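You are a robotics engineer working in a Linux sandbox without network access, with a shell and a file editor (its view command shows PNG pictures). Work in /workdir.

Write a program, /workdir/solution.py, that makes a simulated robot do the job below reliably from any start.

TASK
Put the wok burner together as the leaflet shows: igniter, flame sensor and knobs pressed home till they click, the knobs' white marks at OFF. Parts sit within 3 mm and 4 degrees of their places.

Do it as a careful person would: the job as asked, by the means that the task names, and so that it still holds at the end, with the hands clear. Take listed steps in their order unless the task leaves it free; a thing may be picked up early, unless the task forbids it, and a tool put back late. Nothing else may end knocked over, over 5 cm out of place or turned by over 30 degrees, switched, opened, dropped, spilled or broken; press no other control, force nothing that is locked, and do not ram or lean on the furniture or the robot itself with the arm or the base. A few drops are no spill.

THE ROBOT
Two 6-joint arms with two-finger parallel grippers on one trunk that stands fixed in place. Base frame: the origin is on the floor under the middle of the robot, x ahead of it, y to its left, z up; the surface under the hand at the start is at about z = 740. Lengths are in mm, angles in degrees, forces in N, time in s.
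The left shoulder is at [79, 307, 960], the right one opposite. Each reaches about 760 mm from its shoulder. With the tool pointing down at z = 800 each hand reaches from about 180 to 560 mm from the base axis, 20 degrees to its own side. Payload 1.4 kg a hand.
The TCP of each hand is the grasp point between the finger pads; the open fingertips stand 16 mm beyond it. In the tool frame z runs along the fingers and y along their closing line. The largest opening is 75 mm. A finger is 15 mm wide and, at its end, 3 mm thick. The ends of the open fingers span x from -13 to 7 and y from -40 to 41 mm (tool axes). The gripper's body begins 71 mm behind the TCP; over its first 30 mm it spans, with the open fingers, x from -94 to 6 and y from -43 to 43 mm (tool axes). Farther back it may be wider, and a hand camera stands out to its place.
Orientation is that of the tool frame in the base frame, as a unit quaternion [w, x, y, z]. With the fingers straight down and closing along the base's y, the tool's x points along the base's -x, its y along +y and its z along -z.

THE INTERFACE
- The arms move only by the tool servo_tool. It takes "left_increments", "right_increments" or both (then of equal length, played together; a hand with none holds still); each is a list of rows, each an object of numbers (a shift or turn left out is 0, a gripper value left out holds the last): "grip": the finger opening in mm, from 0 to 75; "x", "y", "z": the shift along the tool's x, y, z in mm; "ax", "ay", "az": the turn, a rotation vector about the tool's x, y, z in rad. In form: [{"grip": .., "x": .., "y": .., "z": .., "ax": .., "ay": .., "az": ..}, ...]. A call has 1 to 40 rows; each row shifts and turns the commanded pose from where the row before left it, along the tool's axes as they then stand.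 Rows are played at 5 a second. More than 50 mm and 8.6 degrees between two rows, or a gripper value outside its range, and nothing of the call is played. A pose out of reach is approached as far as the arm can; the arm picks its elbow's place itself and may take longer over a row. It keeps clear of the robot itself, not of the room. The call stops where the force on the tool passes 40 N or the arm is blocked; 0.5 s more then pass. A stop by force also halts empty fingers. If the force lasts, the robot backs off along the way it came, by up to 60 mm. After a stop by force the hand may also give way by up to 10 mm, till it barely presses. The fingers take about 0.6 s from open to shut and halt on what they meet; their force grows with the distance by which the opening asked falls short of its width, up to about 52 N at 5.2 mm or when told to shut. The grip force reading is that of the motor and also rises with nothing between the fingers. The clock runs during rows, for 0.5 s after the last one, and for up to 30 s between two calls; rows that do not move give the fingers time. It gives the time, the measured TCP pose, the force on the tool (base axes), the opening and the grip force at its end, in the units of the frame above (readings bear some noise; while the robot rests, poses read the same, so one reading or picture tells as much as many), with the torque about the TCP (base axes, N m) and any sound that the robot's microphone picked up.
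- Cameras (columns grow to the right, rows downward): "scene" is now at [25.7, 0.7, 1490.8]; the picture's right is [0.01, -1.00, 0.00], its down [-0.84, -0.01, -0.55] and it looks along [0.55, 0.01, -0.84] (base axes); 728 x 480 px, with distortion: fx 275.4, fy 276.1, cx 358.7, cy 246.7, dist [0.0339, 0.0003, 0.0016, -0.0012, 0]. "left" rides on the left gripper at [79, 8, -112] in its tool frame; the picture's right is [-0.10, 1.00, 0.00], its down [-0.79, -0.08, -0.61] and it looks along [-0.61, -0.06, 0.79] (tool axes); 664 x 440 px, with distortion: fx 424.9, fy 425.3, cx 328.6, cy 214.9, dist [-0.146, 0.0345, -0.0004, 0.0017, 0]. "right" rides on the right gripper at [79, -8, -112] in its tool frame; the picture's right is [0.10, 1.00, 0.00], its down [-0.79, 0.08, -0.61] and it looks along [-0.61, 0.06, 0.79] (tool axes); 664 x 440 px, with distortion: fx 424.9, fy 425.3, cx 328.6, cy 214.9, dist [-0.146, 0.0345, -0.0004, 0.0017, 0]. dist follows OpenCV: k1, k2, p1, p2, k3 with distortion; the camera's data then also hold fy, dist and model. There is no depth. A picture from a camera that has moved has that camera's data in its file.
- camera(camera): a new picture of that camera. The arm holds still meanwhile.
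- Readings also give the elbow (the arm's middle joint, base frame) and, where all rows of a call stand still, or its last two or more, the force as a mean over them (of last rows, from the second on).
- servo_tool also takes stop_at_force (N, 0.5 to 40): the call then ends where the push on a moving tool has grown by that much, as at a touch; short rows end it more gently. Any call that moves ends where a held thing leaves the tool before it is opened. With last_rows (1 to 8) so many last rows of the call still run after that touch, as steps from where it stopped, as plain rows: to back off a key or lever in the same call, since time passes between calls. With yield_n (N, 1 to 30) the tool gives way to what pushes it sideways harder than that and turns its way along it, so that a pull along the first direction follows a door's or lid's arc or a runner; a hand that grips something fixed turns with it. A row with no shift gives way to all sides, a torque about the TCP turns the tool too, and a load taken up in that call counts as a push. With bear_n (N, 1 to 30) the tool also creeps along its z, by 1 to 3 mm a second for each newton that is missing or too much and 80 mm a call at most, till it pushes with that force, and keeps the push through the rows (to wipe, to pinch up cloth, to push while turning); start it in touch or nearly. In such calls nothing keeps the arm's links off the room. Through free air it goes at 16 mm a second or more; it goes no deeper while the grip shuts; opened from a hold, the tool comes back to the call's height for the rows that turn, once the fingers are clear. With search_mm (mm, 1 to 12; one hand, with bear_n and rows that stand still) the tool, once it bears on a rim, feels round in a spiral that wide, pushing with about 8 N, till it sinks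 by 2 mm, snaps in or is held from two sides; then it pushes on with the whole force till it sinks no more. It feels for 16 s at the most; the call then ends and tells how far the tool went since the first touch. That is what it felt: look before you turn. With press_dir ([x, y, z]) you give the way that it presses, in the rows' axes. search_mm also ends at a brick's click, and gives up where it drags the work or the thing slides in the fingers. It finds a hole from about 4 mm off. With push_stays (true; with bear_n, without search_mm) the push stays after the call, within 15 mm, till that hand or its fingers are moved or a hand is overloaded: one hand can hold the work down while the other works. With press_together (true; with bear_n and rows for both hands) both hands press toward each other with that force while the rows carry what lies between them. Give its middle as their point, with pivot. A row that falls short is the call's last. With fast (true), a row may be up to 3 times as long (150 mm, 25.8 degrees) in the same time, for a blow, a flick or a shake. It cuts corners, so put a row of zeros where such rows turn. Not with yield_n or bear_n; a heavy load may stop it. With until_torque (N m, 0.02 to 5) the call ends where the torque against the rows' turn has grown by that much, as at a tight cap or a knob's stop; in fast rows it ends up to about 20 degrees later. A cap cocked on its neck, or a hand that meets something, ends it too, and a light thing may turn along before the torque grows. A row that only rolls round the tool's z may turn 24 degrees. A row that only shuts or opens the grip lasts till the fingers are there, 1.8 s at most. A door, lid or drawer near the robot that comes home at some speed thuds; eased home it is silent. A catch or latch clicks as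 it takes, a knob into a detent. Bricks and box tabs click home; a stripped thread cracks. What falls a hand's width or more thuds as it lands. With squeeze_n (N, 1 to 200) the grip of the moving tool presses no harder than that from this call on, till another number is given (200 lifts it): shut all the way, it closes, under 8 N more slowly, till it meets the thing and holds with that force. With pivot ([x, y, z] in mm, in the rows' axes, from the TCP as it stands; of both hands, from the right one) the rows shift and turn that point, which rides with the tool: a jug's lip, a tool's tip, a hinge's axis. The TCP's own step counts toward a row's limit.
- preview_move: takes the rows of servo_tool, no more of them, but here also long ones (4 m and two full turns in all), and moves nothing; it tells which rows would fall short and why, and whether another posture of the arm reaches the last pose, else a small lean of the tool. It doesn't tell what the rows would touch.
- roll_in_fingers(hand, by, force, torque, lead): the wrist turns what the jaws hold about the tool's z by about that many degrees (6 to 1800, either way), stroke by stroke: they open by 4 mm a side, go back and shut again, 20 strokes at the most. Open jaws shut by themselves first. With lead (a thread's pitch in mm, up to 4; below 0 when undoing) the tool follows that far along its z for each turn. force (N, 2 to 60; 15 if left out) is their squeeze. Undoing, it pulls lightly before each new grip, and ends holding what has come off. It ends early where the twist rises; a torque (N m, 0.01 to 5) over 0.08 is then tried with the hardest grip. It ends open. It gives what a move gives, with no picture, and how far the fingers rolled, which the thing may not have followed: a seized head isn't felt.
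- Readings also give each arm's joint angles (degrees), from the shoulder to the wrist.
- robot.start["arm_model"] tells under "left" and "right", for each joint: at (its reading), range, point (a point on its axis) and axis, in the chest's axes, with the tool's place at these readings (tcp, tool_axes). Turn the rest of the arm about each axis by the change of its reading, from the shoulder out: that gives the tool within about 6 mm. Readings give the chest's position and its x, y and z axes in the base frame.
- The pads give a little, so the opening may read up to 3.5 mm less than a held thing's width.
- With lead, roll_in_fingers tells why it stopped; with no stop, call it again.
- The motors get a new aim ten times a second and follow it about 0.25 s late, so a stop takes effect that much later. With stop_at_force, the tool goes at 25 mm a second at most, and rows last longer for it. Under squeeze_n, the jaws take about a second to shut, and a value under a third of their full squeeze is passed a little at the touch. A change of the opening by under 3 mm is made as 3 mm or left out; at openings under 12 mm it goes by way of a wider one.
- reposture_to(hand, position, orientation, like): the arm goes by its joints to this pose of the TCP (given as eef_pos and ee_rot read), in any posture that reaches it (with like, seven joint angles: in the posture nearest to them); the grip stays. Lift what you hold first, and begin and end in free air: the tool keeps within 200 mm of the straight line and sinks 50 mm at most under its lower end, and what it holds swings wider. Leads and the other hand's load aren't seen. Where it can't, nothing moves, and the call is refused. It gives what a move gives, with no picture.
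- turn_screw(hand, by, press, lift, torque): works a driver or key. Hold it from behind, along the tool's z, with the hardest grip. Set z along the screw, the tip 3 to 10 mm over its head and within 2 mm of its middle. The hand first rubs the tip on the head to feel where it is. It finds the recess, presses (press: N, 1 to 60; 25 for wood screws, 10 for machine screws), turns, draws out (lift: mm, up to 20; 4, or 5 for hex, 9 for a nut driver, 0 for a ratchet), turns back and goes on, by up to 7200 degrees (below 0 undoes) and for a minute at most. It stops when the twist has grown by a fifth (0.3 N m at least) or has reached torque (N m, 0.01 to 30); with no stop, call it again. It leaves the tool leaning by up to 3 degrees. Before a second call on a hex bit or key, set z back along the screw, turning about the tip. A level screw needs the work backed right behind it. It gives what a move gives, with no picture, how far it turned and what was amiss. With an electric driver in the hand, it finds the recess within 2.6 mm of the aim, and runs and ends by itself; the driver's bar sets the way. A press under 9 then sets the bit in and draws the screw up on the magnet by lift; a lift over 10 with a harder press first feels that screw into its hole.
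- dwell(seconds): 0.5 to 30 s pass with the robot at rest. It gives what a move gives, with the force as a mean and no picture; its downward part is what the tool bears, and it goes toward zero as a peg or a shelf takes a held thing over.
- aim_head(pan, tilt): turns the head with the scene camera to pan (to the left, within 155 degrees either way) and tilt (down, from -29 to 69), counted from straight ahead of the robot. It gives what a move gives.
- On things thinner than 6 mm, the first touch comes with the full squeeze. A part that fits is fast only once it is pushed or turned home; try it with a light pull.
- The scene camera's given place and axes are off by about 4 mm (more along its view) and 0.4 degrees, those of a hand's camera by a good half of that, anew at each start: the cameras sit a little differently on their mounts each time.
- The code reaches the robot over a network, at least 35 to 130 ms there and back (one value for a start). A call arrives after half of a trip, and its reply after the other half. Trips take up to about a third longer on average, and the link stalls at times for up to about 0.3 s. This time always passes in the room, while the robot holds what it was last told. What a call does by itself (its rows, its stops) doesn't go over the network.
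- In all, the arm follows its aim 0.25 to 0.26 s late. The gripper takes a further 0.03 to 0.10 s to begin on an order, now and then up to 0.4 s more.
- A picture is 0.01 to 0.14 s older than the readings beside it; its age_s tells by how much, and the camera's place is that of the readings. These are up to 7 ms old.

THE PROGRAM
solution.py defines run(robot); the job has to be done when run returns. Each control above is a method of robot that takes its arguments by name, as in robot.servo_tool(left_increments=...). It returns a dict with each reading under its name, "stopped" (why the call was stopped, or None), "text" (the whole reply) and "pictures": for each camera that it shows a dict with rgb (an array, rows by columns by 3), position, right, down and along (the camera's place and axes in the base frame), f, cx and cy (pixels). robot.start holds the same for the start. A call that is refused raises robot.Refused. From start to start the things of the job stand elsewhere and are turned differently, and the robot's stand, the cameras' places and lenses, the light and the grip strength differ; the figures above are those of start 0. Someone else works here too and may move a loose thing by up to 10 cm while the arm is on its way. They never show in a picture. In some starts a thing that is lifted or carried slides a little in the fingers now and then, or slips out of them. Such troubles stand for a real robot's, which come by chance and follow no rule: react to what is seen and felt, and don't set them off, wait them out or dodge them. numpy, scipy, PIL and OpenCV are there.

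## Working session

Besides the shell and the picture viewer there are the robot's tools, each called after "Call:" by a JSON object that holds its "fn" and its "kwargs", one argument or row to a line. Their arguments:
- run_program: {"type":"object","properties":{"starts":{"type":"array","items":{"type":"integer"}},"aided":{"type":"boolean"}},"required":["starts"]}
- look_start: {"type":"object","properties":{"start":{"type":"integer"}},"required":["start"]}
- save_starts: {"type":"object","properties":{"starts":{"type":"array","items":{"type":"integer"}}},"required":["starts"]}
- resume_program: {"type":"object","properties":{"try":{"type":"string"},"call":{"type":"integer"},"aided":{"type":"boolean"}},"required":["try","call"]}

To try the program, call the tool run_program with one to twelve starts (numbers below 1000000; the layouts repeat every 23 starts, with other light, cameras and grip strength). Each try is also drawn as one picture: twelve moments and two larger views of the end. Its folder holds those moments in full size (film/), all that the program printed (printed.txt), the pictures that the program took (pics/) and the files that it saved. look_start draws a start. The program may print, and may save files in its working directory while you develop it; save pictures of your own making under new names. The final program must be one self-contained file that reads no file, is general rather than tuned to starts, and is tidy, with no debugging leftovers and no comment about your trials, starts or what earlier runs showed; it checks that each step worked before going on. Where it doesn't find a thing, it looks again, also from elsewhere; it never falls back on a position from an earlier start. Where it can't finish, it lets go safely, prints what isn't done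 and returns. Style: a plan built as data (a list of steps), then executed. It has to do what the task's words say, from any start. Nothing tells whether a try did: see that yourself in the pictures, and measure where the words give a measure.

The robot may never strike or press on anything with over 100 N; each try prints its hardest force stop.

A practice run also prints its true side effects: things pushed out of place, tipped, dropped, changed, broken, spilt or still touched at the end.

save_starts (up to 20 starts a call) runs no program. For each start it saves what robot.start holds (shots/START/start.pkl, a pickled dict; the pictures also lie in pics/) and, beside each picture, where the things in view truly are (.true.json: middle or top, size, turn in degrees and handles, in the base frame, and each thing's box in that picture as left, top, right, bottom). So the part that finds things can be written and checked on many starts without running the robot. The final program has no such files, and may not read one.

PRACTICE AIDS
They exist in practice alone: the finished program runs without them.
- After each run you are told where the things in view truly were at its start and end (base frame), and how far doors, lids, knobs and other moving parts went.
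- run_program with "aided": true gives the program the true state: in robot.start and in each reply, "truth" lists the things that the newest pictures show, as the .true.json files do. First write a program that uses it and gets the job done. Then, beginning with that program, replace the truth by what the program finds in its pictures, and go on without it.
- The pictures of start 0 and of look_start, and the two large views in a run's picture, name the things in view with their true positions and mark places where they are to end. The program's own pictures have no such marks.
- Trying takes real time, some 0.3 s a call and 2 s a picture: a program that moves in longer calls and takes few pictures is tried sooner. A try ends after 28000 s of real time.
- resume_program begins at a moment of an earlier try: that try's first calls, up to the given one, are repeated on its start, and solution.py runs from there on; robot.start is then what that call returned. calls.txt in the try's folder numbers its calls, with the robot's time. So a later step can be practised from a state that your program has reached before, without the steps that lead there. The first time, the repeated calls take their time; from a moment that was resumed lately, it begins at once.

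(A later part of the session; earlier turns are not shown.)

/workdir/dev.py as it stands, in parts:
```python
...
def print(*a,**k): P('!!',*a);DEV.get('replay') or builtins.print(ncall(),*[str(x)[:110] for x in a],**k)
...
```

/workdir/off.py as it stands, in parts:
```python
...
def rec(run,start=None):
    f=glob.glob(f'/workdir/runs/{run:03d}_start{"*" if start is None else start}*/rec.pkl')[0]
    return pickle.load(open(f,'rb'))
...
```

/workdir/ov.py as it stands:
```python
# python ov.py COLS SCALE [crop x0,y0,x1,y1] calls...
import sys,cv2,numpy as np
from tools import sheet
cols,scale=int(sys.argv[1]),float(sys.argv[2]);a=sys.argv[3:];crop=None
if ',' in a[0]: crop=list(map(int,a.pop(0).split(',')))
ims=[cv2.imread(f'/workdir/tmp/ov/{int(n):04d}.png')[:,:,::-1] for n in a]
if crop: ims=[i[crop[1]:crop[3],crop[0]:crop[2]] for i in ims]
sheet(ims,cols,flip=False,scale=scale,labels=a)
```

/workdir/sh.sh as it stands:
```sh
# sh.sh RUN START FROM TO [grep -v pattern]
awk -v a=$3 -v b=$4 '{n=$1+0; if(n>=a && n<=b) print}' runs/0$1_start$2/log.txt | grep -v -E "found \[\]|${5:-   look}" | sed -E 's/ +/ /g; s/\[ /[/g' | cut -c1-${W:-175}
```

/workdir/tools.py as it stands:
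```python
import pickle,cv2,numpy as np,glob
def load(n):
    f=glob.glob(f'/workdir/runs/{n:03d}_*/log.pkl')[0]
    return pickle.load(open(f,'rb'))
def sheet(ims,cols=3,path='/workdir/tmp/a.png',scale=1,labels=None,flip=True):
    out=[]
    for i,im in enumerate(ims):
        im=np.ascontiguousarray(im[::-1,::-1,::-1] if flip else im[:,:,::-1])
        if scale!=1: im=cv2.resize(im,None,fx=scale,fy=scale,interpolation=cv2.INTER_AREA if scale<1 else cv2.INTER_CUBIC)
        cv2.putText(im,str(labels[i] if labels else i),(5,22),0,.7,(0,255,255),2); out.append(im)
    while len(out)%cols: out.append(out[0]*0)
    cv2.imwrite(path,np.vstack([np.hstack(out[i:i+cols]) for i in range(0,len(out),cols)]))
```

```bash
cd /workdir; W=190 bash sh.sh 33 102 395 680 "look\|steer err" | head -130
```

```text
399 693 steer err [-0.8 -0.3 0.2 -0.2 0.1 -0.2] lag [-2.7 3.2 7.1]
400 693 look l f0.86 tray0.81 base0.51 flaor0.81 knoob0.90 panrt0.16 panrt0.88 knoob0.95 panrt0.52 outng0.00
400 693 load [12.9 0.2 62.2] open 11.5 sc 0.50 off [5.1 -1.2 25.9] tilt 5.7 yaw 0.4 wt 6 TRUE [530 -5 867] y136 t9
410 702 steer err [-0.9 0.9 -0. 0.2 0.3 0.1] lag [-11.2 8.7 1.3]
410 702 sink [-1 1 0]
411 704 sink l lag [-13.9 11.3 -6.5] F [8.4 -6. -0.1] off [5.9 -2.7 16.4] tilt 6.2 yaw -0.1 TRUE [530 -7 857] y136 t9
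412 706 sink l lag [-8.3 14.6 -2.7] F [1.7 -3.5 -1.2] off [4.6 17.2 14.7] tilt 4.6 yaw 2.1 TRUE [541 6 856] y138 t9
413 709 sink l lag [-32.3 18. -14.9] F [3.1 -2.2 -1.5] off [2.9 12.6 13.2] tilt 4.7 yaw 1.0 TRUE [541 6 856] y137 t9
414 711 sink l lag [-20.7 11. -10.9] F [-0.3 0.5 -0.9] off [3.9 14.8 8.2] tilt 2.3 yaw 1.3 TRUE [541 4 851] y137 t6
415 714 sink l lag [-17.4 7.3 -4. ] F [2.9 -1.2 -0.8] off [4.9 7.6 4. ] tilt 1.7 yaw 0.5 TRUE [536 -1 846] y136 t5
416 714 look l f0.86 tray0.85 base0.63 flaor0.47 knoob0.90 panrt0.09 panrt0.88 knoob0.95 panrt0.50 outng0.86
416 714 load [13.6 0.3 62.1] open 11.5 sc 0.83 off [6.6 8.8 4. ] tilt 1.8 yaw 0.4 wt 2 TRUE [536 -1 846] y136 t5
419 720 look r f0.96 tray0.90 tray0.93 base0.95 flaor0.87 panrt0.96 knoob0.88 panrt0.00 panrt0.95 knoob0.58 panrt0.83 outwn0.87 burdy0.85 outng0.73 innap0.68
420 720 look l f0.86 tray0.82 base0.47 knoob0.95 panrt0.04 panrt0.93 knoob0.79 panrt0.83
420 720 load [13.3 0.4 62.2] open 11.5 sc 0.60 off [-3.7 0.7 48.3] tilt 3.8 yaw -0.0 wt 4 TRUE [523 -2 890] y135 t6
422 724 steer err [-0.2 1. -0.6 0.1 0.1 0. ] lag [4.1 -0.8 14.4]
423 724 look l f0.86 tray0.81 base0.59 flaor0.81 knoob0.93 panrt0.16 panrt0.95 knoob0.92 panrt0.60 outng0.00
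423 724 load [13.1 0.4 62.2] open 11.5 sc 0.50 off [4.5 0.4 26.1] tilt 5.8 yaw -0.2 wt 6 TRUE [528 -7 868] y135 t9
433 733 steer err [-1.5 -0.4 -0.6 -0. 0.4 -0.1] lag [0. 4.2 9.6]
433 733 sink [-1 -1 0]
434 735 sink l lag [-3.9 6.8 1.1] F [-0.8 0.8 -1.8] off [5.6 4.2 16.1] tilt 6.0 yaw 0.1 TRUE [531 -5 858] y135 t9
435 738 sink l lag [-6.9 2.7 2.7] F [-3.2 2.2 -2.3] off [4. -17.5 11.4] tilt 3.8 yaw -2.1 TRUE [517 -18 853] y133 t8
436 741 sink l lag [-10.9 26.6 -6.6] F [1.6 -3.3 -3.2] off [3.2 -14.6 9.7] tilt 3.8 yaw -1.2 TRUE [518 -17 852] y134 t8
437 743 sink l lag [-3.2 13.5 -0.3] F [-0.8 -1.1 -2.5] off [3.8 -13.5 4.2] tilt 1.3 yaw -1.2 TRUE [522 -15 847] y134 t5
438 746 sink l lag [-3.4 6.9 4.2] F [7.9 -4.5 -1.5] off [6.1 -0.1 4.3] tilt 1.1 yaw -0.1 TRUE [532 -6 846] y135 t5
439 746 look l f0.86 tray0.85 base0.59 flaor0.80 knoob0.90 panrt0.08 panrt0.93 knoob0.95 panrt0.50 outng0.04
439 746 load [13.6 0.3 62.2] open 11.5 sc 0.78 off [5.7 1.8 3. ] tilt 0.9 yaw -0.0 wt 1 TRUE [532 -6 846] y135 t5
442 750 look r f0.96 tray0.92 tray0.93 base0.93 flaor0.87 panrt0.96 knoob0.89 panrt0.01 panrt0.95 knoob0.59 panrt0.78 outwn0.86 burdy0.82 outng0.77 innap0.76
443 750 look l f0.86 tray0.82 base0.45 knoob0.96 panrt0.06 panrt0.93 knoob0.87 panrt0.78
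443 750 load [13.1 0.3 62.1] open 11.5 sc 0.53 off [-1.7 -4.2 55.2] tilt 4.4 yaw 0.2 wt 5 TRUE [524 -4 898] y136 t7
445 755 steer err [-0.8 -0.6 -1.4 0.6 0.4 -0.1] lag [2.3 -1.8 11.6]
446 755 look l f0.86 tray0.79 base0.57 flaor0.81 knoob0.90 panrt0.16 panrt0.94 knoob0.93 panrt0.53 outng0.00
446 755 load [12.8 0.3 62.1] open 11.5 sc 0.50 off [4.9 -2.3 27.6] tilt 6.3 yaw 0.3 wt 6 TRUE [529 -5 869] y136 t9
456 764 steer err [0.3 1.7 -0.7 0.4 0.3 0.3] lag [-5.8 2.7 5.3]
456 764 sink [-1 1 0]
457 766 sink l lag [-9.6 5.1 -2.5] F [1.8 -0.8 -0.7] off [6. -3.9 15.8] tilt 6.2 yaw -0.2 TRUE [529 -7 857] y135 t9
458 768 sink l lag [-3.6 9.9 3.5] F [8.3 -5. -1.4] off [5.7 15.5 12.1] tilt 4.9 yaw 2.1 TRUE [540 5 853] y137 t8
459 772 sink l lag [-27.4 13.7 -9.5] F [3.5 -1.8 -2.5] off [4.8 11.6 11. ] tilt 5.1 yaw 1.3 TRUE [540 5 853] y137 t9
460 774 sink l lag [-14.4 6.5 -5.5] F [-0.4 1.1 -1.7] off [4.4 13.3 6.4] tilt 1.9 yaw 1.4 TRUE [539 3 849] y137 t6
461 776 sink l lag [-10.6 4.1 -0.3] F [0.5 -0.4 -2.4] off [5.9 4.4 4.1] tilt 1.5 yaw 0.5 TRUE [535 -3 846] y136 t5
462 776 look l f0.86 tray0.85 base0.61 flaor0.78 knoob0.90 panrt0.06 panrt0.89 knoob0.95 panrt0.50 outng0.19
462 776 load [13.7 0.3 62. ] open 11.5 sc 0.81 off [6.9 4.3 2.1] tilt 1.2 yaw 0.7 wt 1 TRUE [535 -3 846] y136 t5
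465 781 look r f0.96 tray0.93 tray0.95 base0.94 flaor0.87 panrt0.96 knoob0.89 panrt0.01 panrt0.95 knoob0.61 panrt0.81 outwn0.87 burdy0.82 outng0.78 innap0.72
466 781 look l f0.86 tray0.82 base0.49 knoob0.96 panrt0.04 panrt0.91 knoob0.86 panrt0.81
466 781 load [13.7 0.4 62.1] open 11.5 sc 0.60 off [-2.6 1.1 53.2] tilt 3.7 yaw -0.3 wt 3 TRUE [524 -2 896] y135 t7
468 786 steer err [0.8 1.2 -2.1 0.5 0.4 0.2] lag [3.6 -1.3 10.5]
469 786 look l f0.86 tray0.79 base0.77 flaor0.81 knoob0.92 panrt0.16 panrt0.91 knoob0.93 panrt0.60 outng0.00
469 786 load [13.4 0.4 62.1] open 11.5 sc 0.52 off [4.6 1.9 28.6] tilt 6.4 yaw -0.2 wt 6 TRUE [529 -5 870] y135 t10
479 795 steer err [-1.3 0.1 0.1 0. 0.2 -0.2] lag [-2.4 4.3 6.9]
479 795 sink [-1 -1 0]
480 796 sink l lag [-5.6 7.4 -1.4] F [2.5 -2.2 -2.2] off [5.5 3.1 16. ] tilt 6.0 yaw -0.3 TRUE [530 -6 857] y135 t9
481 799 sink l lag [-6.7 5.1 1.9] F [2.3 -1. -1.9] off [3.9 -21.8 9.7] tilt 4.0 yaw -2.6 TRUE [514 -20 852] y133 t8
482 802 sink l lag [-11.6 27.5 -8.3] F [-3.4 -0.1 -2.2] off [2.5 -18.7 8.6] tilt 3.6 yaw -2.0 TRUE [515 -20 851] y133 t7
483 804 sink l lag [-4.1 14.2 -2.6] F [-1.6 -1.6 -1.9] off [2.8 -16.2 3.5] tilt 1.3 yaw -1.8 TRUE [519 -17 847] y134 t4
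484 807 sink l lag [-3.7 8.9 1.8] F [7.5 -4.8 -2.1] off [5.8 -4.1 3.8] tilt 0.9 yaw -0.8 TRUE [529 -10 846] y135 t5
485 807 look l f0.86 tray0.86 base0.74 flaor0.78 knoob0.91 panrt0.05 panrt0.88 knoob0.96 panrt0.52 outng0.04
485 807 load [13.9 0.4 62. ] open 11.5 sc 0.56 off [5.4 -3.9 2.7] tilt 0.6 yaw -0.7 wt 0 TRUE [529 -10 846] y135 t5
488 814 look r f0.96 tray0.80 tray0.96 base0.95 flaor0.68 panrt0.14 knoob0.89 panrt0.01 panrt0.95 knoob0.60 panrt0.56 outwn0.85 burdy0.85 outng0.72 innap0.07
489 814 look l f0.86 tray0.58 base0.94 flaor0.78 knoob0.93 panrt0.01 panrt0.93 knoob0.83 panrt0.56 outng0.34
489 814 load [14.4 0.4 61.8] open 11.5 sc 0.68 off [-15.2 -0.3 58.6] tilt 7.0 yaw -0.0 wt 11 TRUE [444 -39 904] y152 t7
490 818 steer err [-0. 0.8 -2.3 -0.1 -0.3 0.3] lag [3.3 -1. 10.6]
491 818 look l f0.86 tray0.55 base0.88 flaor0.85 knoob0.94 panrt0.00 panrt0.95 knoob0.82 panrt0.68 outng0.11
491 818 load [14.3 0.4 61.8] open 11.5 sc 0.56 off [-6.2 -2.4 27.9] tilt 5.6 yaw -0.3 wt 9 TRUE [448 -42 872] y151 t5
493 820 steer err [0.4 -0.3 0.5 -0. 0.1 -0.1] lag [4.5 -2.1 14.4]
493 820 sink [1 1 0]
494 821 sink l lag [4. -1.8 10. ] F [-0.4 0.3 -1.7] off [-8.2 -0.8 13.1] tilt 5.7 yaw 0.2 TRUE [446 -39 858] y152 t5
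495 824 sink l lag [2.9 -1.5 9.7] F [-7.2 5.4 -3.5] off [-7.6 25. 11.2] tilt 4.9 yaw 2.5 TRUE [457 -19 857] y154 t5
496 827 sink l lag [3.8 -3.3 12.5] F [-0.3 0.2 -1.9] off [16.1 10. 23.6] tilt 3.4 yaw 1.7 TRUE [470 -41 864] y153 t2
497 829 sink l lag [2.4 -2.3 13.5] F [0.3 0.3 -1.1] off [8.7 10. 3.5] tilt 1.2 yaw 1.4 TRUE [461 -37 844] y153 t2
498 832 sink l lag [3.3 -0.9 11.8] F [-0.7 1.5 -1.8] off [2.2 1. 1.9] tilt 0.6 yaw 0.2 TRUE [450 -43 843] y151 t1
499 832 look l f0.86 tray0.79 base0.79 flaor0.84 knoob0.87 panrt0.02 panrt0.75 knoob0.86 panrt0.56 outng0.23 innap0.15
499 832 load [14.5 0.4 61.8] open 11.5 sc 0.58 off [1.1 -0.5 0.2] tilt 0.3 yaw -0.1 wt 5 TRUE [450 -43 843] y151 t1
499 832 put -> None [1.1 -0.5 0.2] tilt 0.3 yaw -0.1
504 839 look r f0.96 tray0.94 tray0.93 base0.94 knoob0.88 panrt0.00 panrt0.95 knoob0.61 panrt0.35 outwn0.60 burdy0.55 outng0.79
508 852 look r f0.81 tray0.81 tray0.51 base0.87 igner0.72 flaor0.67 panrt0.96 knoob0.96 panrt0.00 panrt0.95 knoob0.82 panrt0.50 outwn0.81 burdy0.88 outng0.72 innwn0.67 innap0.53
510 858 look r f0.15 tray0.75 base0.94 flaor0.52 panrt0.52 outwn0.81 burdy0.87 outng0.85
510 858 released [0.6 -3.3 -0.2] tilt 2.7 yaw -1.0 TRUE [450 -43 843] y151 t0
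510 858 !! Trying to fit the pan support: it does not go in.
511 863 TAKE panrt [464. -63. 809.] left w 12 lean 35 last [74. 104. 70.] cost 14
514 873 look l f0.74 tray0.67 base0.92 flaor0.80 knoob0.96 panrt0.00 panrt0.95 knoob0.82 panrt0.85 outng0.80
515 876 steer err [0.4 0. -0.3 0.2 -0.1 -0.5] lag [-1.3 1.7 -1.6]
516 876 look l f0.81 tray0.81 base0.86 flaor0.85 knoob0.90 panrt0.00 panrt0.86 knoob0.83 panrt0.74 outng0.38
523 884 steer err [-0.4 -0.1 -0.9 0.2 0. -0. ] lag [-2.1 2.6 1.9]
525 885 look l f0.81 tray0.86 base0.85 flaor0.84 knoob0.87 panrt0.01 panrt0.91 knoob0.87 panrt0.66 outng0.12
525 885 held: opening 11.8 vs plan [-0.2 -0.2 0.1] tilt 0.2 yaw 0.6
528 891 look r f0.96 tray0.92 tray0.92 base0.93 flaor0.75 panrt0.96 knoob0.88 panrt0.01 panrt0.95 knoob0.56 panrt0.66 outwn0.90 burdy0.84 outng0.82 innap0.67
529 891 look l f0.81 tray0.81 base0.42 knoob0.95 panrt0.33 panrt0.95 knoob0.87 panrt0.66
529 891 load [28.2 -0.1 46.9] open 11.8 sc 0.43 off [-0.7 -4.4 57.1] tilt 4.2 yaw 0.1 wt 4 TRUE [525 -4 899] y137 t7
530 895 steer err [-0.4 -0.7 -0.7 0. -0.2 -0. ] lag [2.2 -1.5 17.3]
531 895 look l f0.81 tray0.78 base0.62 knoob0.92 panrt0.42 panrt0.81 knoob0.93 panrt0.43
531 895 load [28.1 -0.1 46.9] open 11.8 sc 0.76 off [3.3 -3.1 26.9] tilt 5.7 yaw 0.1 wt 6 TRUE [529 -5 869] y137 t9
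534 898 steer err [0.2 0.3 -0.8 0.3 0.3 0.1] lag [3.1 -1.1 13.2]
534 898 sink [-1 1 0]
535 900 sink l lag [-0.9 2.4 8. ] F [2. -2.2 -2. ] off [5.5 -2.1 12.3] tilt 5.9 yaw 0.1 TRUE [531 -6 854] y137 t10
536 902 sink l lag [2.7 3. 10.5] F [-2.7 0.9 -2.8] off [3.4 22. 12.1] tilt 4.4 yaw 2.2 TRUE [545 11 854] y139 t9
537 906 sink l lag [-18.9 8.2 -3.3] F [10.3 -4.5 -2.8] off [2.9 16.5 11.5] tilt 4.2 yaw 1.7 TRUE [543 9 853] y138 t9
538 908 sink l lag [-4.6 2.3 3.8] F [2.7 -1.7 -0.3] off [3. 13.5 4.3] tilt 1.5 yaw 1.3 TRUE [540 4 847] y138 t6
539 910 sink l lag [-0.2 1.1 7.8] F [-5.6 2.5 -3.1] off [4.4 3.1 3.3] tilt 0.5 yaw 0.2 TRUE [533 -5 846] y136 t5
540 910 look l f0.81 tray0.83 base0.55 flaor0.73 knoob0.93 panrt0.45 panrt0.91 knoob0.95 panrt0.76 outng0.00
540 910 load [28.1 0.1 46.9] open 11.8 sc 0.91 off [3.8 3.4 3.6] tilt 0.7 yaw -0.0 wt 0 TRUE [533 -5 846] y136 t5
543 915 look r f0.96 tray0.82 tray0.95 base0.93 flaor0.87 panrt0.96 knoob0.86 panrt0.01 panrt0.95 knoob0.59 panrt0.91 outwn0.90 burdy0.84 outng0.80 innap0.67
544 915 look l f0.81 tray0.81 knoob0.94 panrt0.27 panrt0.96 knoob0.86 panrt0.91
544 915 load [27.8 0.2 47.1] open 11.8 sc 0.50 off [0. 0.9 59.5] tilt 4.0 yaw 0.1 wt 4 TRUE [526 -4 901] y136 t7
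547 920 steer err [-0.6 0.4 -0.4 0.1 0.3 0. ] lag [3.5 0.6 11.1]
548 920 look l f0.81 tray0.74 base0.54 knoob0.93 panrt0.19 panrt0.91 knoob0.92 panrt0.50
548 920 load [27.8 0.2 47.2] open 11.8 sc 0.80 off [4.3 2.9 26.2] tilt 6.0 yaw -0.1 wt 6 TRUE [530 -4 868] y136 t9
554 926 steer err [-0.5 0.2 0.7 -0.1 0.1 -0.1] lag [0.3 1. 13. ]
554 926 sink [-1 -1 0]
555 928 sink l lag [-3.5 3.2 3.4] F [1.4 -1.8 -1.3] off [5.3 2.4 16.9] tilt 6.2 yaw -0.1 TRUE [530 -6 858] y136 t10
556 930 sink l lag [-3. 1.6 7.1] F [1. -0.9 -1.4] off [3.1 -24.1 10.6] tilt 4.1 yaw -2.3 TRUE [513 -21 852] y134 t8
557 934 sink l lag [-7.4 23.6 -3.1] F [4. -5.3 -1.1] off [2.2 -20. 9.5] tilt 4.1 yaw -1.7 TRUE [514 -20 851] y134 t8
558 936 sink l lag [-1.2 9.4 1.9] F [-1.9 0.6 -1.9] off [2.9 -15.5 4.9] tilt 1.5 yaw -1.3 TRUE [520 -17 847] y135 t6
559 938 sink l lag [0.2 5. 6.4] F [1.9 -2.2 -1.8] off [5.1 -5.4 4.9] tilt 1.5 yaw -0.7 TRUE [528 -11 847] y136 t6
560 938 look l f0.81 tray0.85 base0.73 flaor0.76 knoob0.94 panrt0.40 panrt0.90 knoob0.96 panrt0.80 outng0.00
560 938 load [27.6 0.4 47.4] open 11.8 sc 0.73 off [5.5 -5.7 4. ] tilt 1.8 yaw -0.5 wt 2 TRUE [528 -11 847] y136 t6
563 943 look r f0.96 tray0.92 tray0.89 base0.94 flaor0.69 panrt0.94 knoob0.88 panrt0.01 panrt0.95 knoob0.62 panrt0.73 outwn0.89 burdy0.87 outng0.82 innap0.67
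564 943 look l f0.81 tray0.75 knoob0.94 panrt0.31 panrt0.96 knoob0.86 panrt0.73
564 943 load [27.5 0.2 47.5] open 11.8 sc 0.54 off [1. -4.2 59.9] tilt 4.4 yaw -0.1 wt 5 TRUE [526 -5 902] y137 t8
565 947 steer err [-0.2 -0.3 -1. 0.2 0. -0.3] lag [1.3 0.6 15.8]
566 947 look l f0.81 tray0.77 base0.63 knoob0.94 panrt0.40 panrt0.84 knoob0.93 panrt0.54
566 947 load [27.4 0.3 47.5] open 11.8 sc 0.76 off [3.8 -2.5 26.6] tilt 5.7 yaw 0.5 wt 6 TRUE [529 -5 868] y137 t10
575 955 steer err [-0.6 -0. -0.2 0.1 0.1 0. ] lag [-2.6 2.2 10.8]
575 955 sink [-1 1 0]
576 957 sink l lag [-5.8 4.8 1.1] F [1. -1.1 -0.3] off [4.8 -1.8 17.2] tilt 5.7 yaw 0.2 TRUE [530 -5 860] y137 t10
577 959 sink l lag [-0.6 7.6 7.2] F [0. -1.6 -2.3] off [3.7 18.1 13.3] tilt 4.5 yaw 2.0 TRUE [542 8 856] y138 t9
578 962 sink l lag [-23.4 11.3 -8. ] F [11.6 -5.2 -0.1] off [2.6 14.8 14.7] tilt 4.6 yaw 1.5 TRUE [541 8 856] y138 t10
579 964 sink l lag [-9.4 5.9 -2. ] F [2.1 -0.7 -1.6] off [3.3 10.9 7.9] tilt 2.0 yaw 1.0 TRUE [538 2 850] y137 t7
580 967 sink l lag [-6.5 3.1 4.6] F [-3.7 3.3 -3.5] off [4.9 2.6 4.3] tilt 1.2 yaw 0.0 TRUE [534 -4 847] y136 t7
581 967 look l f0.81 tray0.86 base0.70 flaor0.72 knoob0.91 panrt0.40 panrt0.91 knoob0.93 panrt0.76 outng0.00
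581 967 load [27.3 0.4 47.6] open 11.8 sc 0.92 off [5.1 3.6 4.3] tilt 1.4 yaw 0.0 wt 1 TRUE [534 -4 847] y136 t7
```

```bash
cd /workdir; W=200 bash sh.sh 33 102 290 400 "steer err" | cut -c1-170 | head -70; timeout 500 python rp.py 33 102 380 420 >/dev/null 2>&1; ls tmp/ov
```

```text
292 505 look l f0.98 tray0.70 base0.84 flaor0.84 panrt0.75 knoob0.93 panrt0.96 panrt0.92 knoob0.86 panrt0.65 outng0.72 innwn0.69 innap0.92
292 505 load [1.4 -0.3 20.3] open 40.6 sc 0.83 off [0.4 1.8 56.5] tilt 0.5 yaw 75.2 wt 1 TRUE [468 55 911] y-103 t1
295 510 look l f0.98 tray0.67 base0.82 igner0.77 flaor0.73 knoob0.84 panrt0.96 panrt0.90 knoob0.79 panrt0.67 outwn0.41 burdy0.63 outng0.78 innwn0.61 innap0.83
295 510 load [1.2 -0.2 20.5] open 40.6 sc 0.60 off [-0.1 -0.8 14. ] tilt 0.6 yaw 74.9 wt 0 TRUE [466 55 869] y-103 t1
298 513 sink None
299 515 sink l lag [-0.4 1.7 2.2] F [-2.5 1.5 -0.2] off [0.5 0.5 0.2] tilt 0.1 yaw 74.9 TRUE [467 55 855] y-103 t1
300 515 look l f0.98 base0.78 igner0.87 flaor0.78 panrt0.78 panrt0.94 panrt0.66 outwn0.58 burdy0.74 outng0.79 innwn0.66 innap0.60
300 515 load [1.1 -0.3 20.6] open 40.6 sc 0.78 off [0.6 0.5 -0.2] tilt 0.2 yaw 74.8 wt 0 TRUE [467 55 855] y-103 t1
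300 515 put -> None [0.6 0.5 -0.2] tilt 0.2 yaw 74.8
305 520 look l f0.96 tray0.63 base0.83 igner0.83 flaor0.75 panrt0.76 panrt0.96 panrt0.92 knoob0.81 panrt0.67 outng0.76 innwn0.48 innap0.65
305 520 released [0.7 0.6 -1.1] tilt 0.7 yaw 74.9 TRUE [468 55 854] y-103 t0
305 520 TAKE panrt [456. -350. 744.] right w 12 lean 40 last [-74. 104. 70.] cost 14
311 545 look r f0.64 tray0.77 panrt0.91 panrt0.83 knoob0.82
314 549 look r f0.64 tray0.75 panrt0.91 panrt0.73 knoob0.66
320 555 look r f0.64 tray0.80 panrt0.71 panrt0.83 knoob0.57
320 555 held: opening 11.8 vs plan [-1. -0.2 -0.7] tilt 0.3 yaw -0.1
324 568 look l f0.96 tray0.94 tray0.84 base0.86 igner0.71 panrt0.71 knoob0.87 panrt0.64 panrt0.85 knoob0.72 panrt0.20 outwn0.83 burdy0.85 outng0.78 innap0.85
325 568 look r f0.64 tray0.92 base0.90 panrt0.71
325 568 load [20.1 0.1 61.8] open 11.8 sc 0.68 off [-5.3 -2.5 43.6] tilt 3.2 yaw -0.5 wt 3 TRUE [521 110 886] y46 t4
327 571 look r f0.64 tray0.93 base0.85 igner0.76 panrt0.68 outng0.85
327 571 load [20. 0.2 61.6] open 11.8 sc 0.94 off [2.6 -2.8 26.9] tilt 6.0 yaw 0.7 wt 6 TRUE [525 114 867] y47 t6
331 575 sink [-1 1 0]
332 577 sink r lag [1.6 1.6 8. ] F [1.5 0.9 -1. ] off [5.9 -1.7 14.3] tilt 5.7 yaw 0.3 TRUE [526 118 857] y46 t6
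333 580 sink r lag [-14.1 16.6 7.2] F [3.4 -0.6 -0.3] off [6.2 3.3 14.6] tilt 5.5 yaw 0.8 TRUE [526 119 857] y47 t6
334 583 sink r lag [-8.5 -2.7 -0.2] F [2.5 2.3 -0.1] off [-0.9 2.2 7.9] tilt 4.8 yaw 0.6 TRUE [522 114 851] y46 t6
335 585 sink r lag [-0. 6.4 9.4] F [4.5 3.1 -1. ] off [-0.4 3.5 2.5] tilt 0.8 yaw 0.0 TRUE [524 114 846] y46 t2
336 585 look r f0.64 tray0.94 base0.89 igner0.79 panrt0.94 outng0.92
336 585 load [19.9 0.3 61.4] open 11.8 sc 0.64 off [0.4 0.2 3. ] tilt 1.2 yaw -0.2 wt 1 TRUE [524 114 846] y46 t2
336 585 put -> None [0.4 0.2 3. ] tilt 1.2 yaw -0.2
341 591 look l f0.96 tray0.94 tray0.84 base0.88 igner0.75 panrt0.93 knoob0.88 panrt0.65 panrt0.92 knoob0.74 panrt0.19 outwn0.88 burdy0.87 outng0.78 innap0.85
341 591 released [0.3 -2.9 -1. ] tilt 0.4 yaw 0.1 TRUE [525 114 843] y46 t0
341 591 TAKE panrt [458. -185. 743.] right w 12 lean 15 stop [108. 30. 70.] cost 17
344 602 look r f0.83 tray0.93 panrt0.81 panrt0.96 panrt0.87
347 606 look r f0.85 tray0.88 panrt0.78 panrt0.93 panrt0.77
350 609 look r f0.85 tray0.92 panrt0.73 panrt0.96 panrt0.68
350 609 held: opening 11.8 vs plan [0.2 0.3 -1. ] tilt 0.0 yaw 0.0
354 622 look l f0.96 tray0.94 tray0.74 base0.88 igner0.72 panrt0.96 knoob0.89 panrt0.15 panrt0.78 knoob0.09 panrt0.68 outwn0.88 burdy0.88 outng0.80 innap0.85
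355 622 look r f0.85 tray0.55 base0.95 flaor0.75 knoob0.94 panrt0.02 panrt0.86 knoob0.78 panrt0.68 outng0.89 innwn0.72 innap0.87
355 622 load [-7.1 0.3 64.8] open 11.8 sc 0.58 off [-4.1 -4.1 45.5] tilt 2.5 yaw -0.1 wt 3 TRUE [448 -44 890] y150 t2
357 626 look r f0.85 tray0.49 base0.91 flaor0.76 knoob0.87 panrt0.00 panrt0.93 knoob0.79 panrt0.58 outng0.80 innwn0.72 innap0.42
357 626 load [-6.8 0.4 64.7] open 11.8 sc 0.69 off [-0.2 1.1 10.3] tilt 0.3 yaw 0.1 wt 0 TRUE [452 -43 854] y150 t2
358 628 sink None
359 629 sink r lag [1.4 1.2 3.8] F [-1. -1. -1.8] off [0.5 1. 2.8] tilt 0.3 yaw 0.1 TRUE [453 -43 847] y150 t3
360 629 look r f0.85 tray0.43 base0.88 flaor0.74 knoob0.91 panrt0.00 panrt0.95 knoob0.77 panrt0.69 burdy0.71 outng0.78 innwn0.67 innap0.32
360 629 load [-6.5 0.4 64.6] open 11.8 sc 0.70 off [0.6 0.9 3.2] tilt 0.3 yaw 0.2 wt 0 TRUE [453 -43 847] y150 t3
361 630 sink r lag [-0.6 -0.3 2.6] F [1.9 0.7 0.4] off [0.6 1.2 0.9] tilt 0.4 yaw 0.3 TRUE [453 -43 845] y150 t3
362 633 sink r lag [-5.4 -2.8 -1.4] F [3.2 1.9 0.9] off [-11.6 -18.8 -0.7] tilt 3.8 yaw 1.0 TRUE [435 -54 844] y151 t4
363 636 sink r lag [4.3 1.8 6.5] F [-1.1 0.3 -1.7] off [-2.8 -0.9 0.3] tilt 0.4 yaw 0.8 TRUE [449 -43 844] y151 t2
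364 636 look r f0.85 tray0.40 base0.90 flaor0.78 knoob0.85 panrt0.00 panrt0.95 knoob0.81 panrt0.70 outwn0.73 burdy0.85 outng0.78 innwn0.68 innap0.39
364 636 load [-6.4 0.5 64.5] open 11.8 sc 0.70 off [-3.3 -0.9 0.6] tilt 0.5 yaw 0.8 wt 1 TRUE [449 -43 844] y151 t2
364 636 put -> None [-3.3 -0.9 0.6] tilt 0.5 yaw 0.8
369 642 look l f0.96 tray0.95 tray0.82 base0.85 igner0.72 panrt0.96 knoob0.88 panrt0.14 panrt0.47 panrt0.44 outwn0.90 burdy0.87 outng0.80 innap0.85
372 646 look r f0.79 tray0.79 tray0.70 base0.90 igner0.77 flaor0.61 panrt0.95 knoob0.96 panrt0.00 panrt0.96 knoob0.83 panrt0.53 outwn0.83 burdy0.92 outng0.82 innwn0.69 in
374 652 look r f0.16 tray0.80 base0.94 flaor0.63 panrt0.51 outwn0.80 burdy0.80 outng0.86
374 652 released [-5.9 -0.4 -2.1] tilt 5.1 yaw 0.3 TRUE [449 -43 843] y151 t0
374 652 TAKE panrt [465. -61. 809.] left w 12 lean 35 last [74. 104. 70.] cost 7
378 667 look l f0.80 tray0.64 base0.91 flaor0.85 panrt0.83 knoob0.93 panrt0.00 panrt0.94 knoob0.77 panrt0.79 outng0.86
382 672 look l f0.86 tray0.76 base0.87 flaor0.86 knoob0.86 panrt0.02 panrt0.89 knoob0.81 panrt0.86 outng0.81 innap0.29
388 678 look l f0.86 tray0.82 base0.81 flaor0.80 knoob0.91 panrt0.01 panrt0.86 knoob0.82 panrt0.71 outng0.74 innap0.27
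388 678 held: opening 11.8 vs plan [-0.1 0.1 0.8] tilt 0.4 yaw 0.9
391 684 look r f0.96 tray0.95 tray0.88 base0.95 flaor0.77 panrt0.94 knoob0.89 panrt0.00 panrt0.95 knoob0.59 panrt0.71 outwn0.90 burdy0.86 outng0.80 innap0.71
392 684 look l f0.86 tray0.83 base0.46 knoob0.97 panrt0.10 panrt0.93 knoob0.86 panrt0.71
392 684 load [13.3 0.1 62.3] open 11.5 sc 0.52 off [-1.4 -3.1 56.6] tilt 4.3 yaw 0.4 wt 5 TRUE [526 -4 899] y136 t7
400 693 look l f0.86 tray0.81 base0.51 flaor0.81 knoob0.90 panrt0.16 panrt0.88 knoob0.95 panrt0.52 outng0.00
400 693 load [12.9 0.2 62.2] open 11.5 sc 0.50 off [5.1 -1.2 25.9] tilt 5.7 yaw 0.4 wt 6 TRUE [530 -5 867] y136 t9
0382.png
0388.png
0391.png
0392.png
0400.png
0416.png
0419.png
0420.png
```

```bash
cd /workdir; python ov.py 2 0.6 391 400 416 419
```

```text
(no output)
```

View /workdir/tmp/a.png

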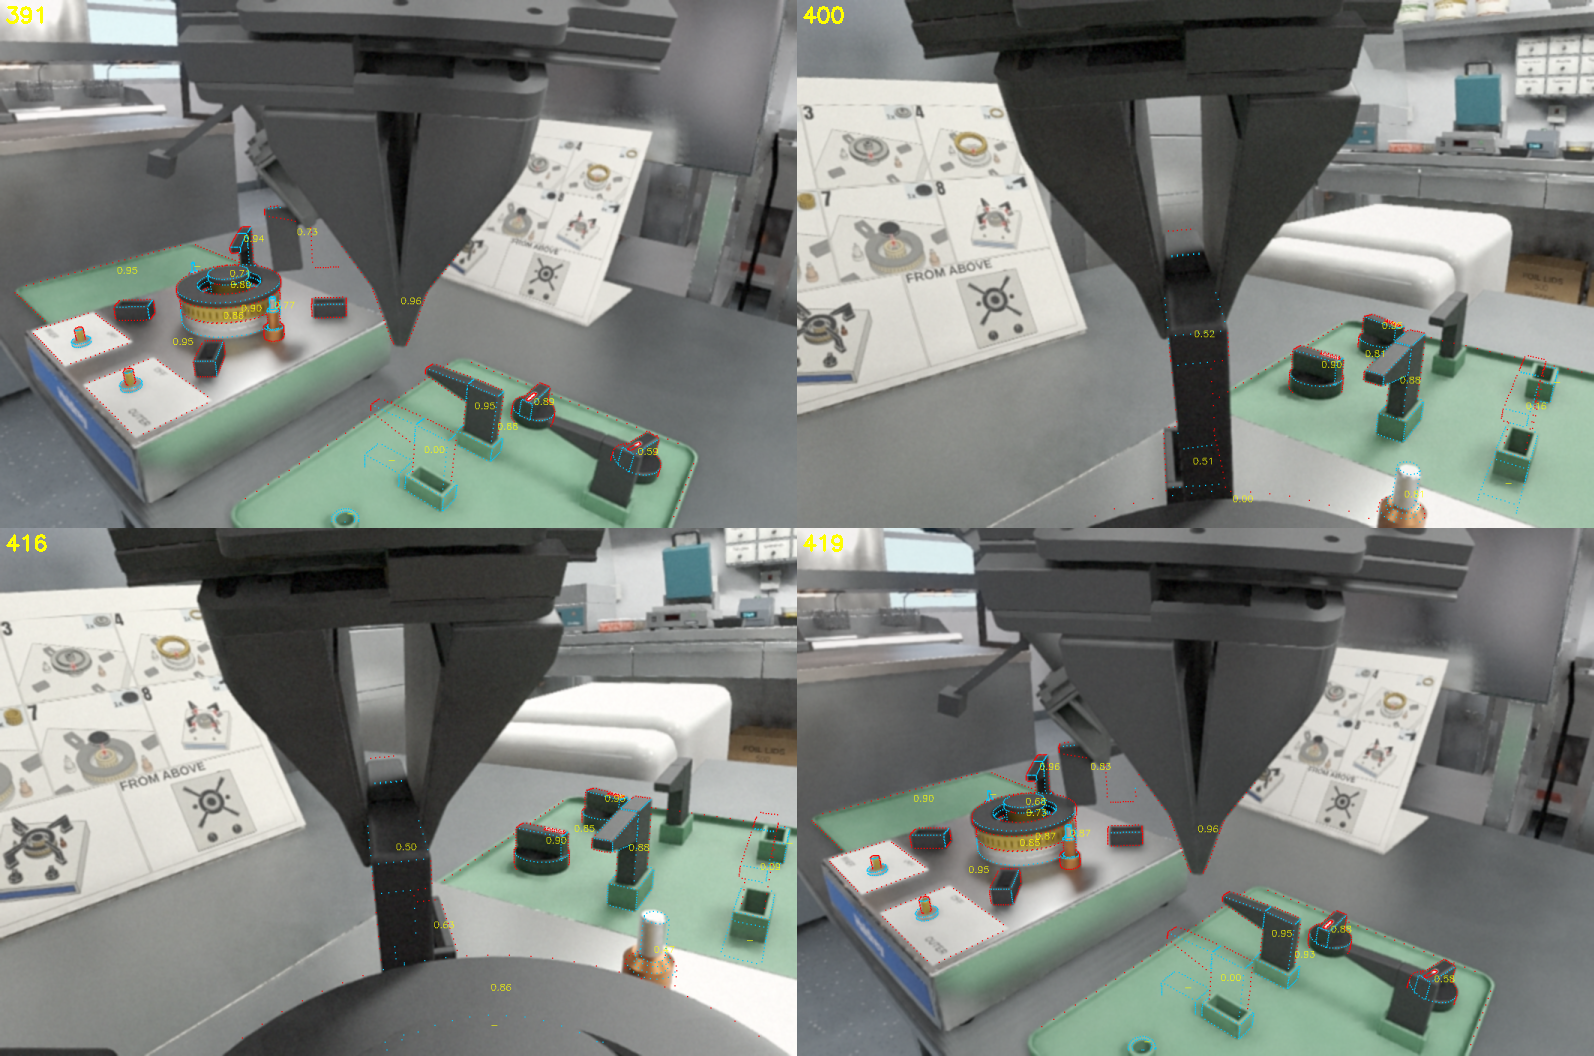

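```bash
cd /workdir; python ev.py 33 102 | head -20; W=250 bash sh.sh 33 102 0 30 XXX | grep found; python - <<'EOF'
from off import *
s,log=rec(33,102)[:2]
last={}
for n,(name,k,e) in enumerate(log[:400],1):
    t=[(x['name'][:14],[int(v) for v in x['centre']],int(x['yaw'])) for x in e.get('truth') or [] if any(w in x['name'] for w in('support','tray')) and x['centre'][1]<-100]
    if t and n in (12,14,16,18,292,305,311,314,320,324,341,344,347,350,354,391): print(n,t)
EOF
```

```text
033_start102 1199
   short [817]
 5 12 found [('tray', [501.0, 368.0, 740.0], 0.92)]
 8 21 found [('tray', [492.0, -248.0, 740.0], 0.97)]
 10 27 found [('base', [633.0, 57.0, 740.0], 0.8)]
 12 36 found [('igner', [390.0, -191.0, 744.0], 0.95), ('flaor', [391.0, -291.0, 744.0], 0.94), ('panrt', [461.0, -335.0, 744.0], 0.92)]
 14 49 found [('panrt', [454.0, -217.0, 744.0], 0.97), ('panrt', [529.0, -217.0, 744.0], 0.96), ('panrt', [453.0, -172.0, 744.0], 0.89), ('knoob', [604.0, -233.0, 744.0], 0.96), ('knoob', [593.0, -341.0, 744.0], 0.95)]
 19 71 found [('outwn', [436.0, 289.0, 744.0], 0.98), ('innap', [399.0, 439.0, 744.0], 0.96)]
 21 76 found [('burdy', [597.0, 302.0, 744.0], 0.97), ('outng', [517.0, 425.0, 744.0], 0.94)]
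 23 80 found [('innwn', [628.0, 437.0, 744.0], 0.98)]
12 [('pan support', [460, -198, 777], -90), ('pan support', [460, -318, 777], -90), ('pan support', [535, -198, 777], -90), ('pan support', [535, -318, 777], -90), ('burner parts t', [495, -255, 750], -90)]
14 [('pan support', [460, -198, 777], -90), ('pan support', [460, -318, 777], -90), ('pan support', [535, -198, 777], -90), ('pan support', [535, -318, 777], -90), ('burner parts t', [495, -255, 750], -90)]
16 [('pan support', [460, -198, 777], -90), ('pan support', [460, -318, 777], -90), ('pan support', [535, -198, 777], -90), ('pan support', [535, -318, 777], -90), ('burner parts t', [495, -255, 750], -90)]
18 [('pan support', [460, -198, 777], -90), ('pan support', [460, -318, 777], -90), ('pan support', [535, -198, 777], -90), ('pan support', [535, -318, 777], -90), ('burner parts t', [495, -255, 750], -90)]
292 [('pan support', [460, -198, 777], -90), ('pan support', [460, -318, 777], -90), ('pan support', [535, -198, 777], -90), ('pan support', [535, -318, 777], -90), ('burner parts t', [495, -255, 750], -90)]
305 [('pan support', [460, -198, 777], -90), ('pan support', [460, -318, 777], -90), ('pan support', [535, -198, 777], -90), ('pan support', [535, -318, 777], -90), ('burner parts t', [495, -255, 750], -90)]
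311 [('pan support', [460, -198, 777], -90), ('pan support', [460, -318, 777], -90), ('pan support', [535, -198, 777], -90), ('pan support', [535, -318, 777], -90), ('burner parts t', [495, -255, 750], -90)]
314 [('pan support', [460, -198, 777], -90), ('pan support', [460, -318, 777], -90), ('pan support', [535, -198, 777], -90), ('pan support', [535, -318, 777], -90), ('burner parts t', [495, -255, 750], -90)]
320 [('pan support', [460, -198, 777], -90), ('pan support', [460, -318, 777], -90), ('pan support', [535, -198, 777], -90), ('pan support', [535, -318, 777], -90), ('burner parts t', [495, -255, 750], -90)]
324 [('pan support', [460, -198, 777], -90), ('pan support', [535, -198, 777], -90), ('pan support', [535, -318, 777], -90), ('burner parts t', [495, -255, 750], -90)]
341 [('pan support', [460, -198, 777], -90), ('pan support', [535, -198, 777], -90), ('pan support', [535, -318, 777], -90), ('burner parts t', [495, -255, 750], -90)]
344 [('pan support', [460, -198, 777], -90), ('pan support', [535, -198, 777], -90), ('pan support', [535, -318, 777], -90), ('burner parts t', [495, -255, 750], -90)]
347 [('pan support', [460, -198, 777], -90), ('pan support', [535, -198, 777], -90), ('pan support', [535, -318, 777], -90), ('burner parts t', [495, -255, 750], -90)]
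350 [('pan support', [460, -198, 777], -89), ('pan support', [535, -198, 777], -90), ('pan support', [535, -318, 777], -90), ('burner parts t', [495, -255, 750], -90)]
354 [('pan support', [535, -198, 777], -90), ('pan support', [535, -318, 777], -90), ('burner parts t', [495, -255, 750], -90)]
391 [('pan support', [535, -198, 777], -90), ('pan support', [535, -318, 777], -90), ('burner parts t', [495, -255, 750], -90)]
```

```bash
cd /workdir; timeout 300 python rp.py 33 102 0 15 >/dev/null 2>&1; cp tmp/ov/0012.png tmp/ov/0014.png tmp/;  timeout 280 python rp.py 33 102 341 356 >/dev/null 2>&1; cp tmp/0012.png tmp/0014.png tmp/ov/; python ov.py 2 0.6 14 344 350 354
```

```text
(no output)
```

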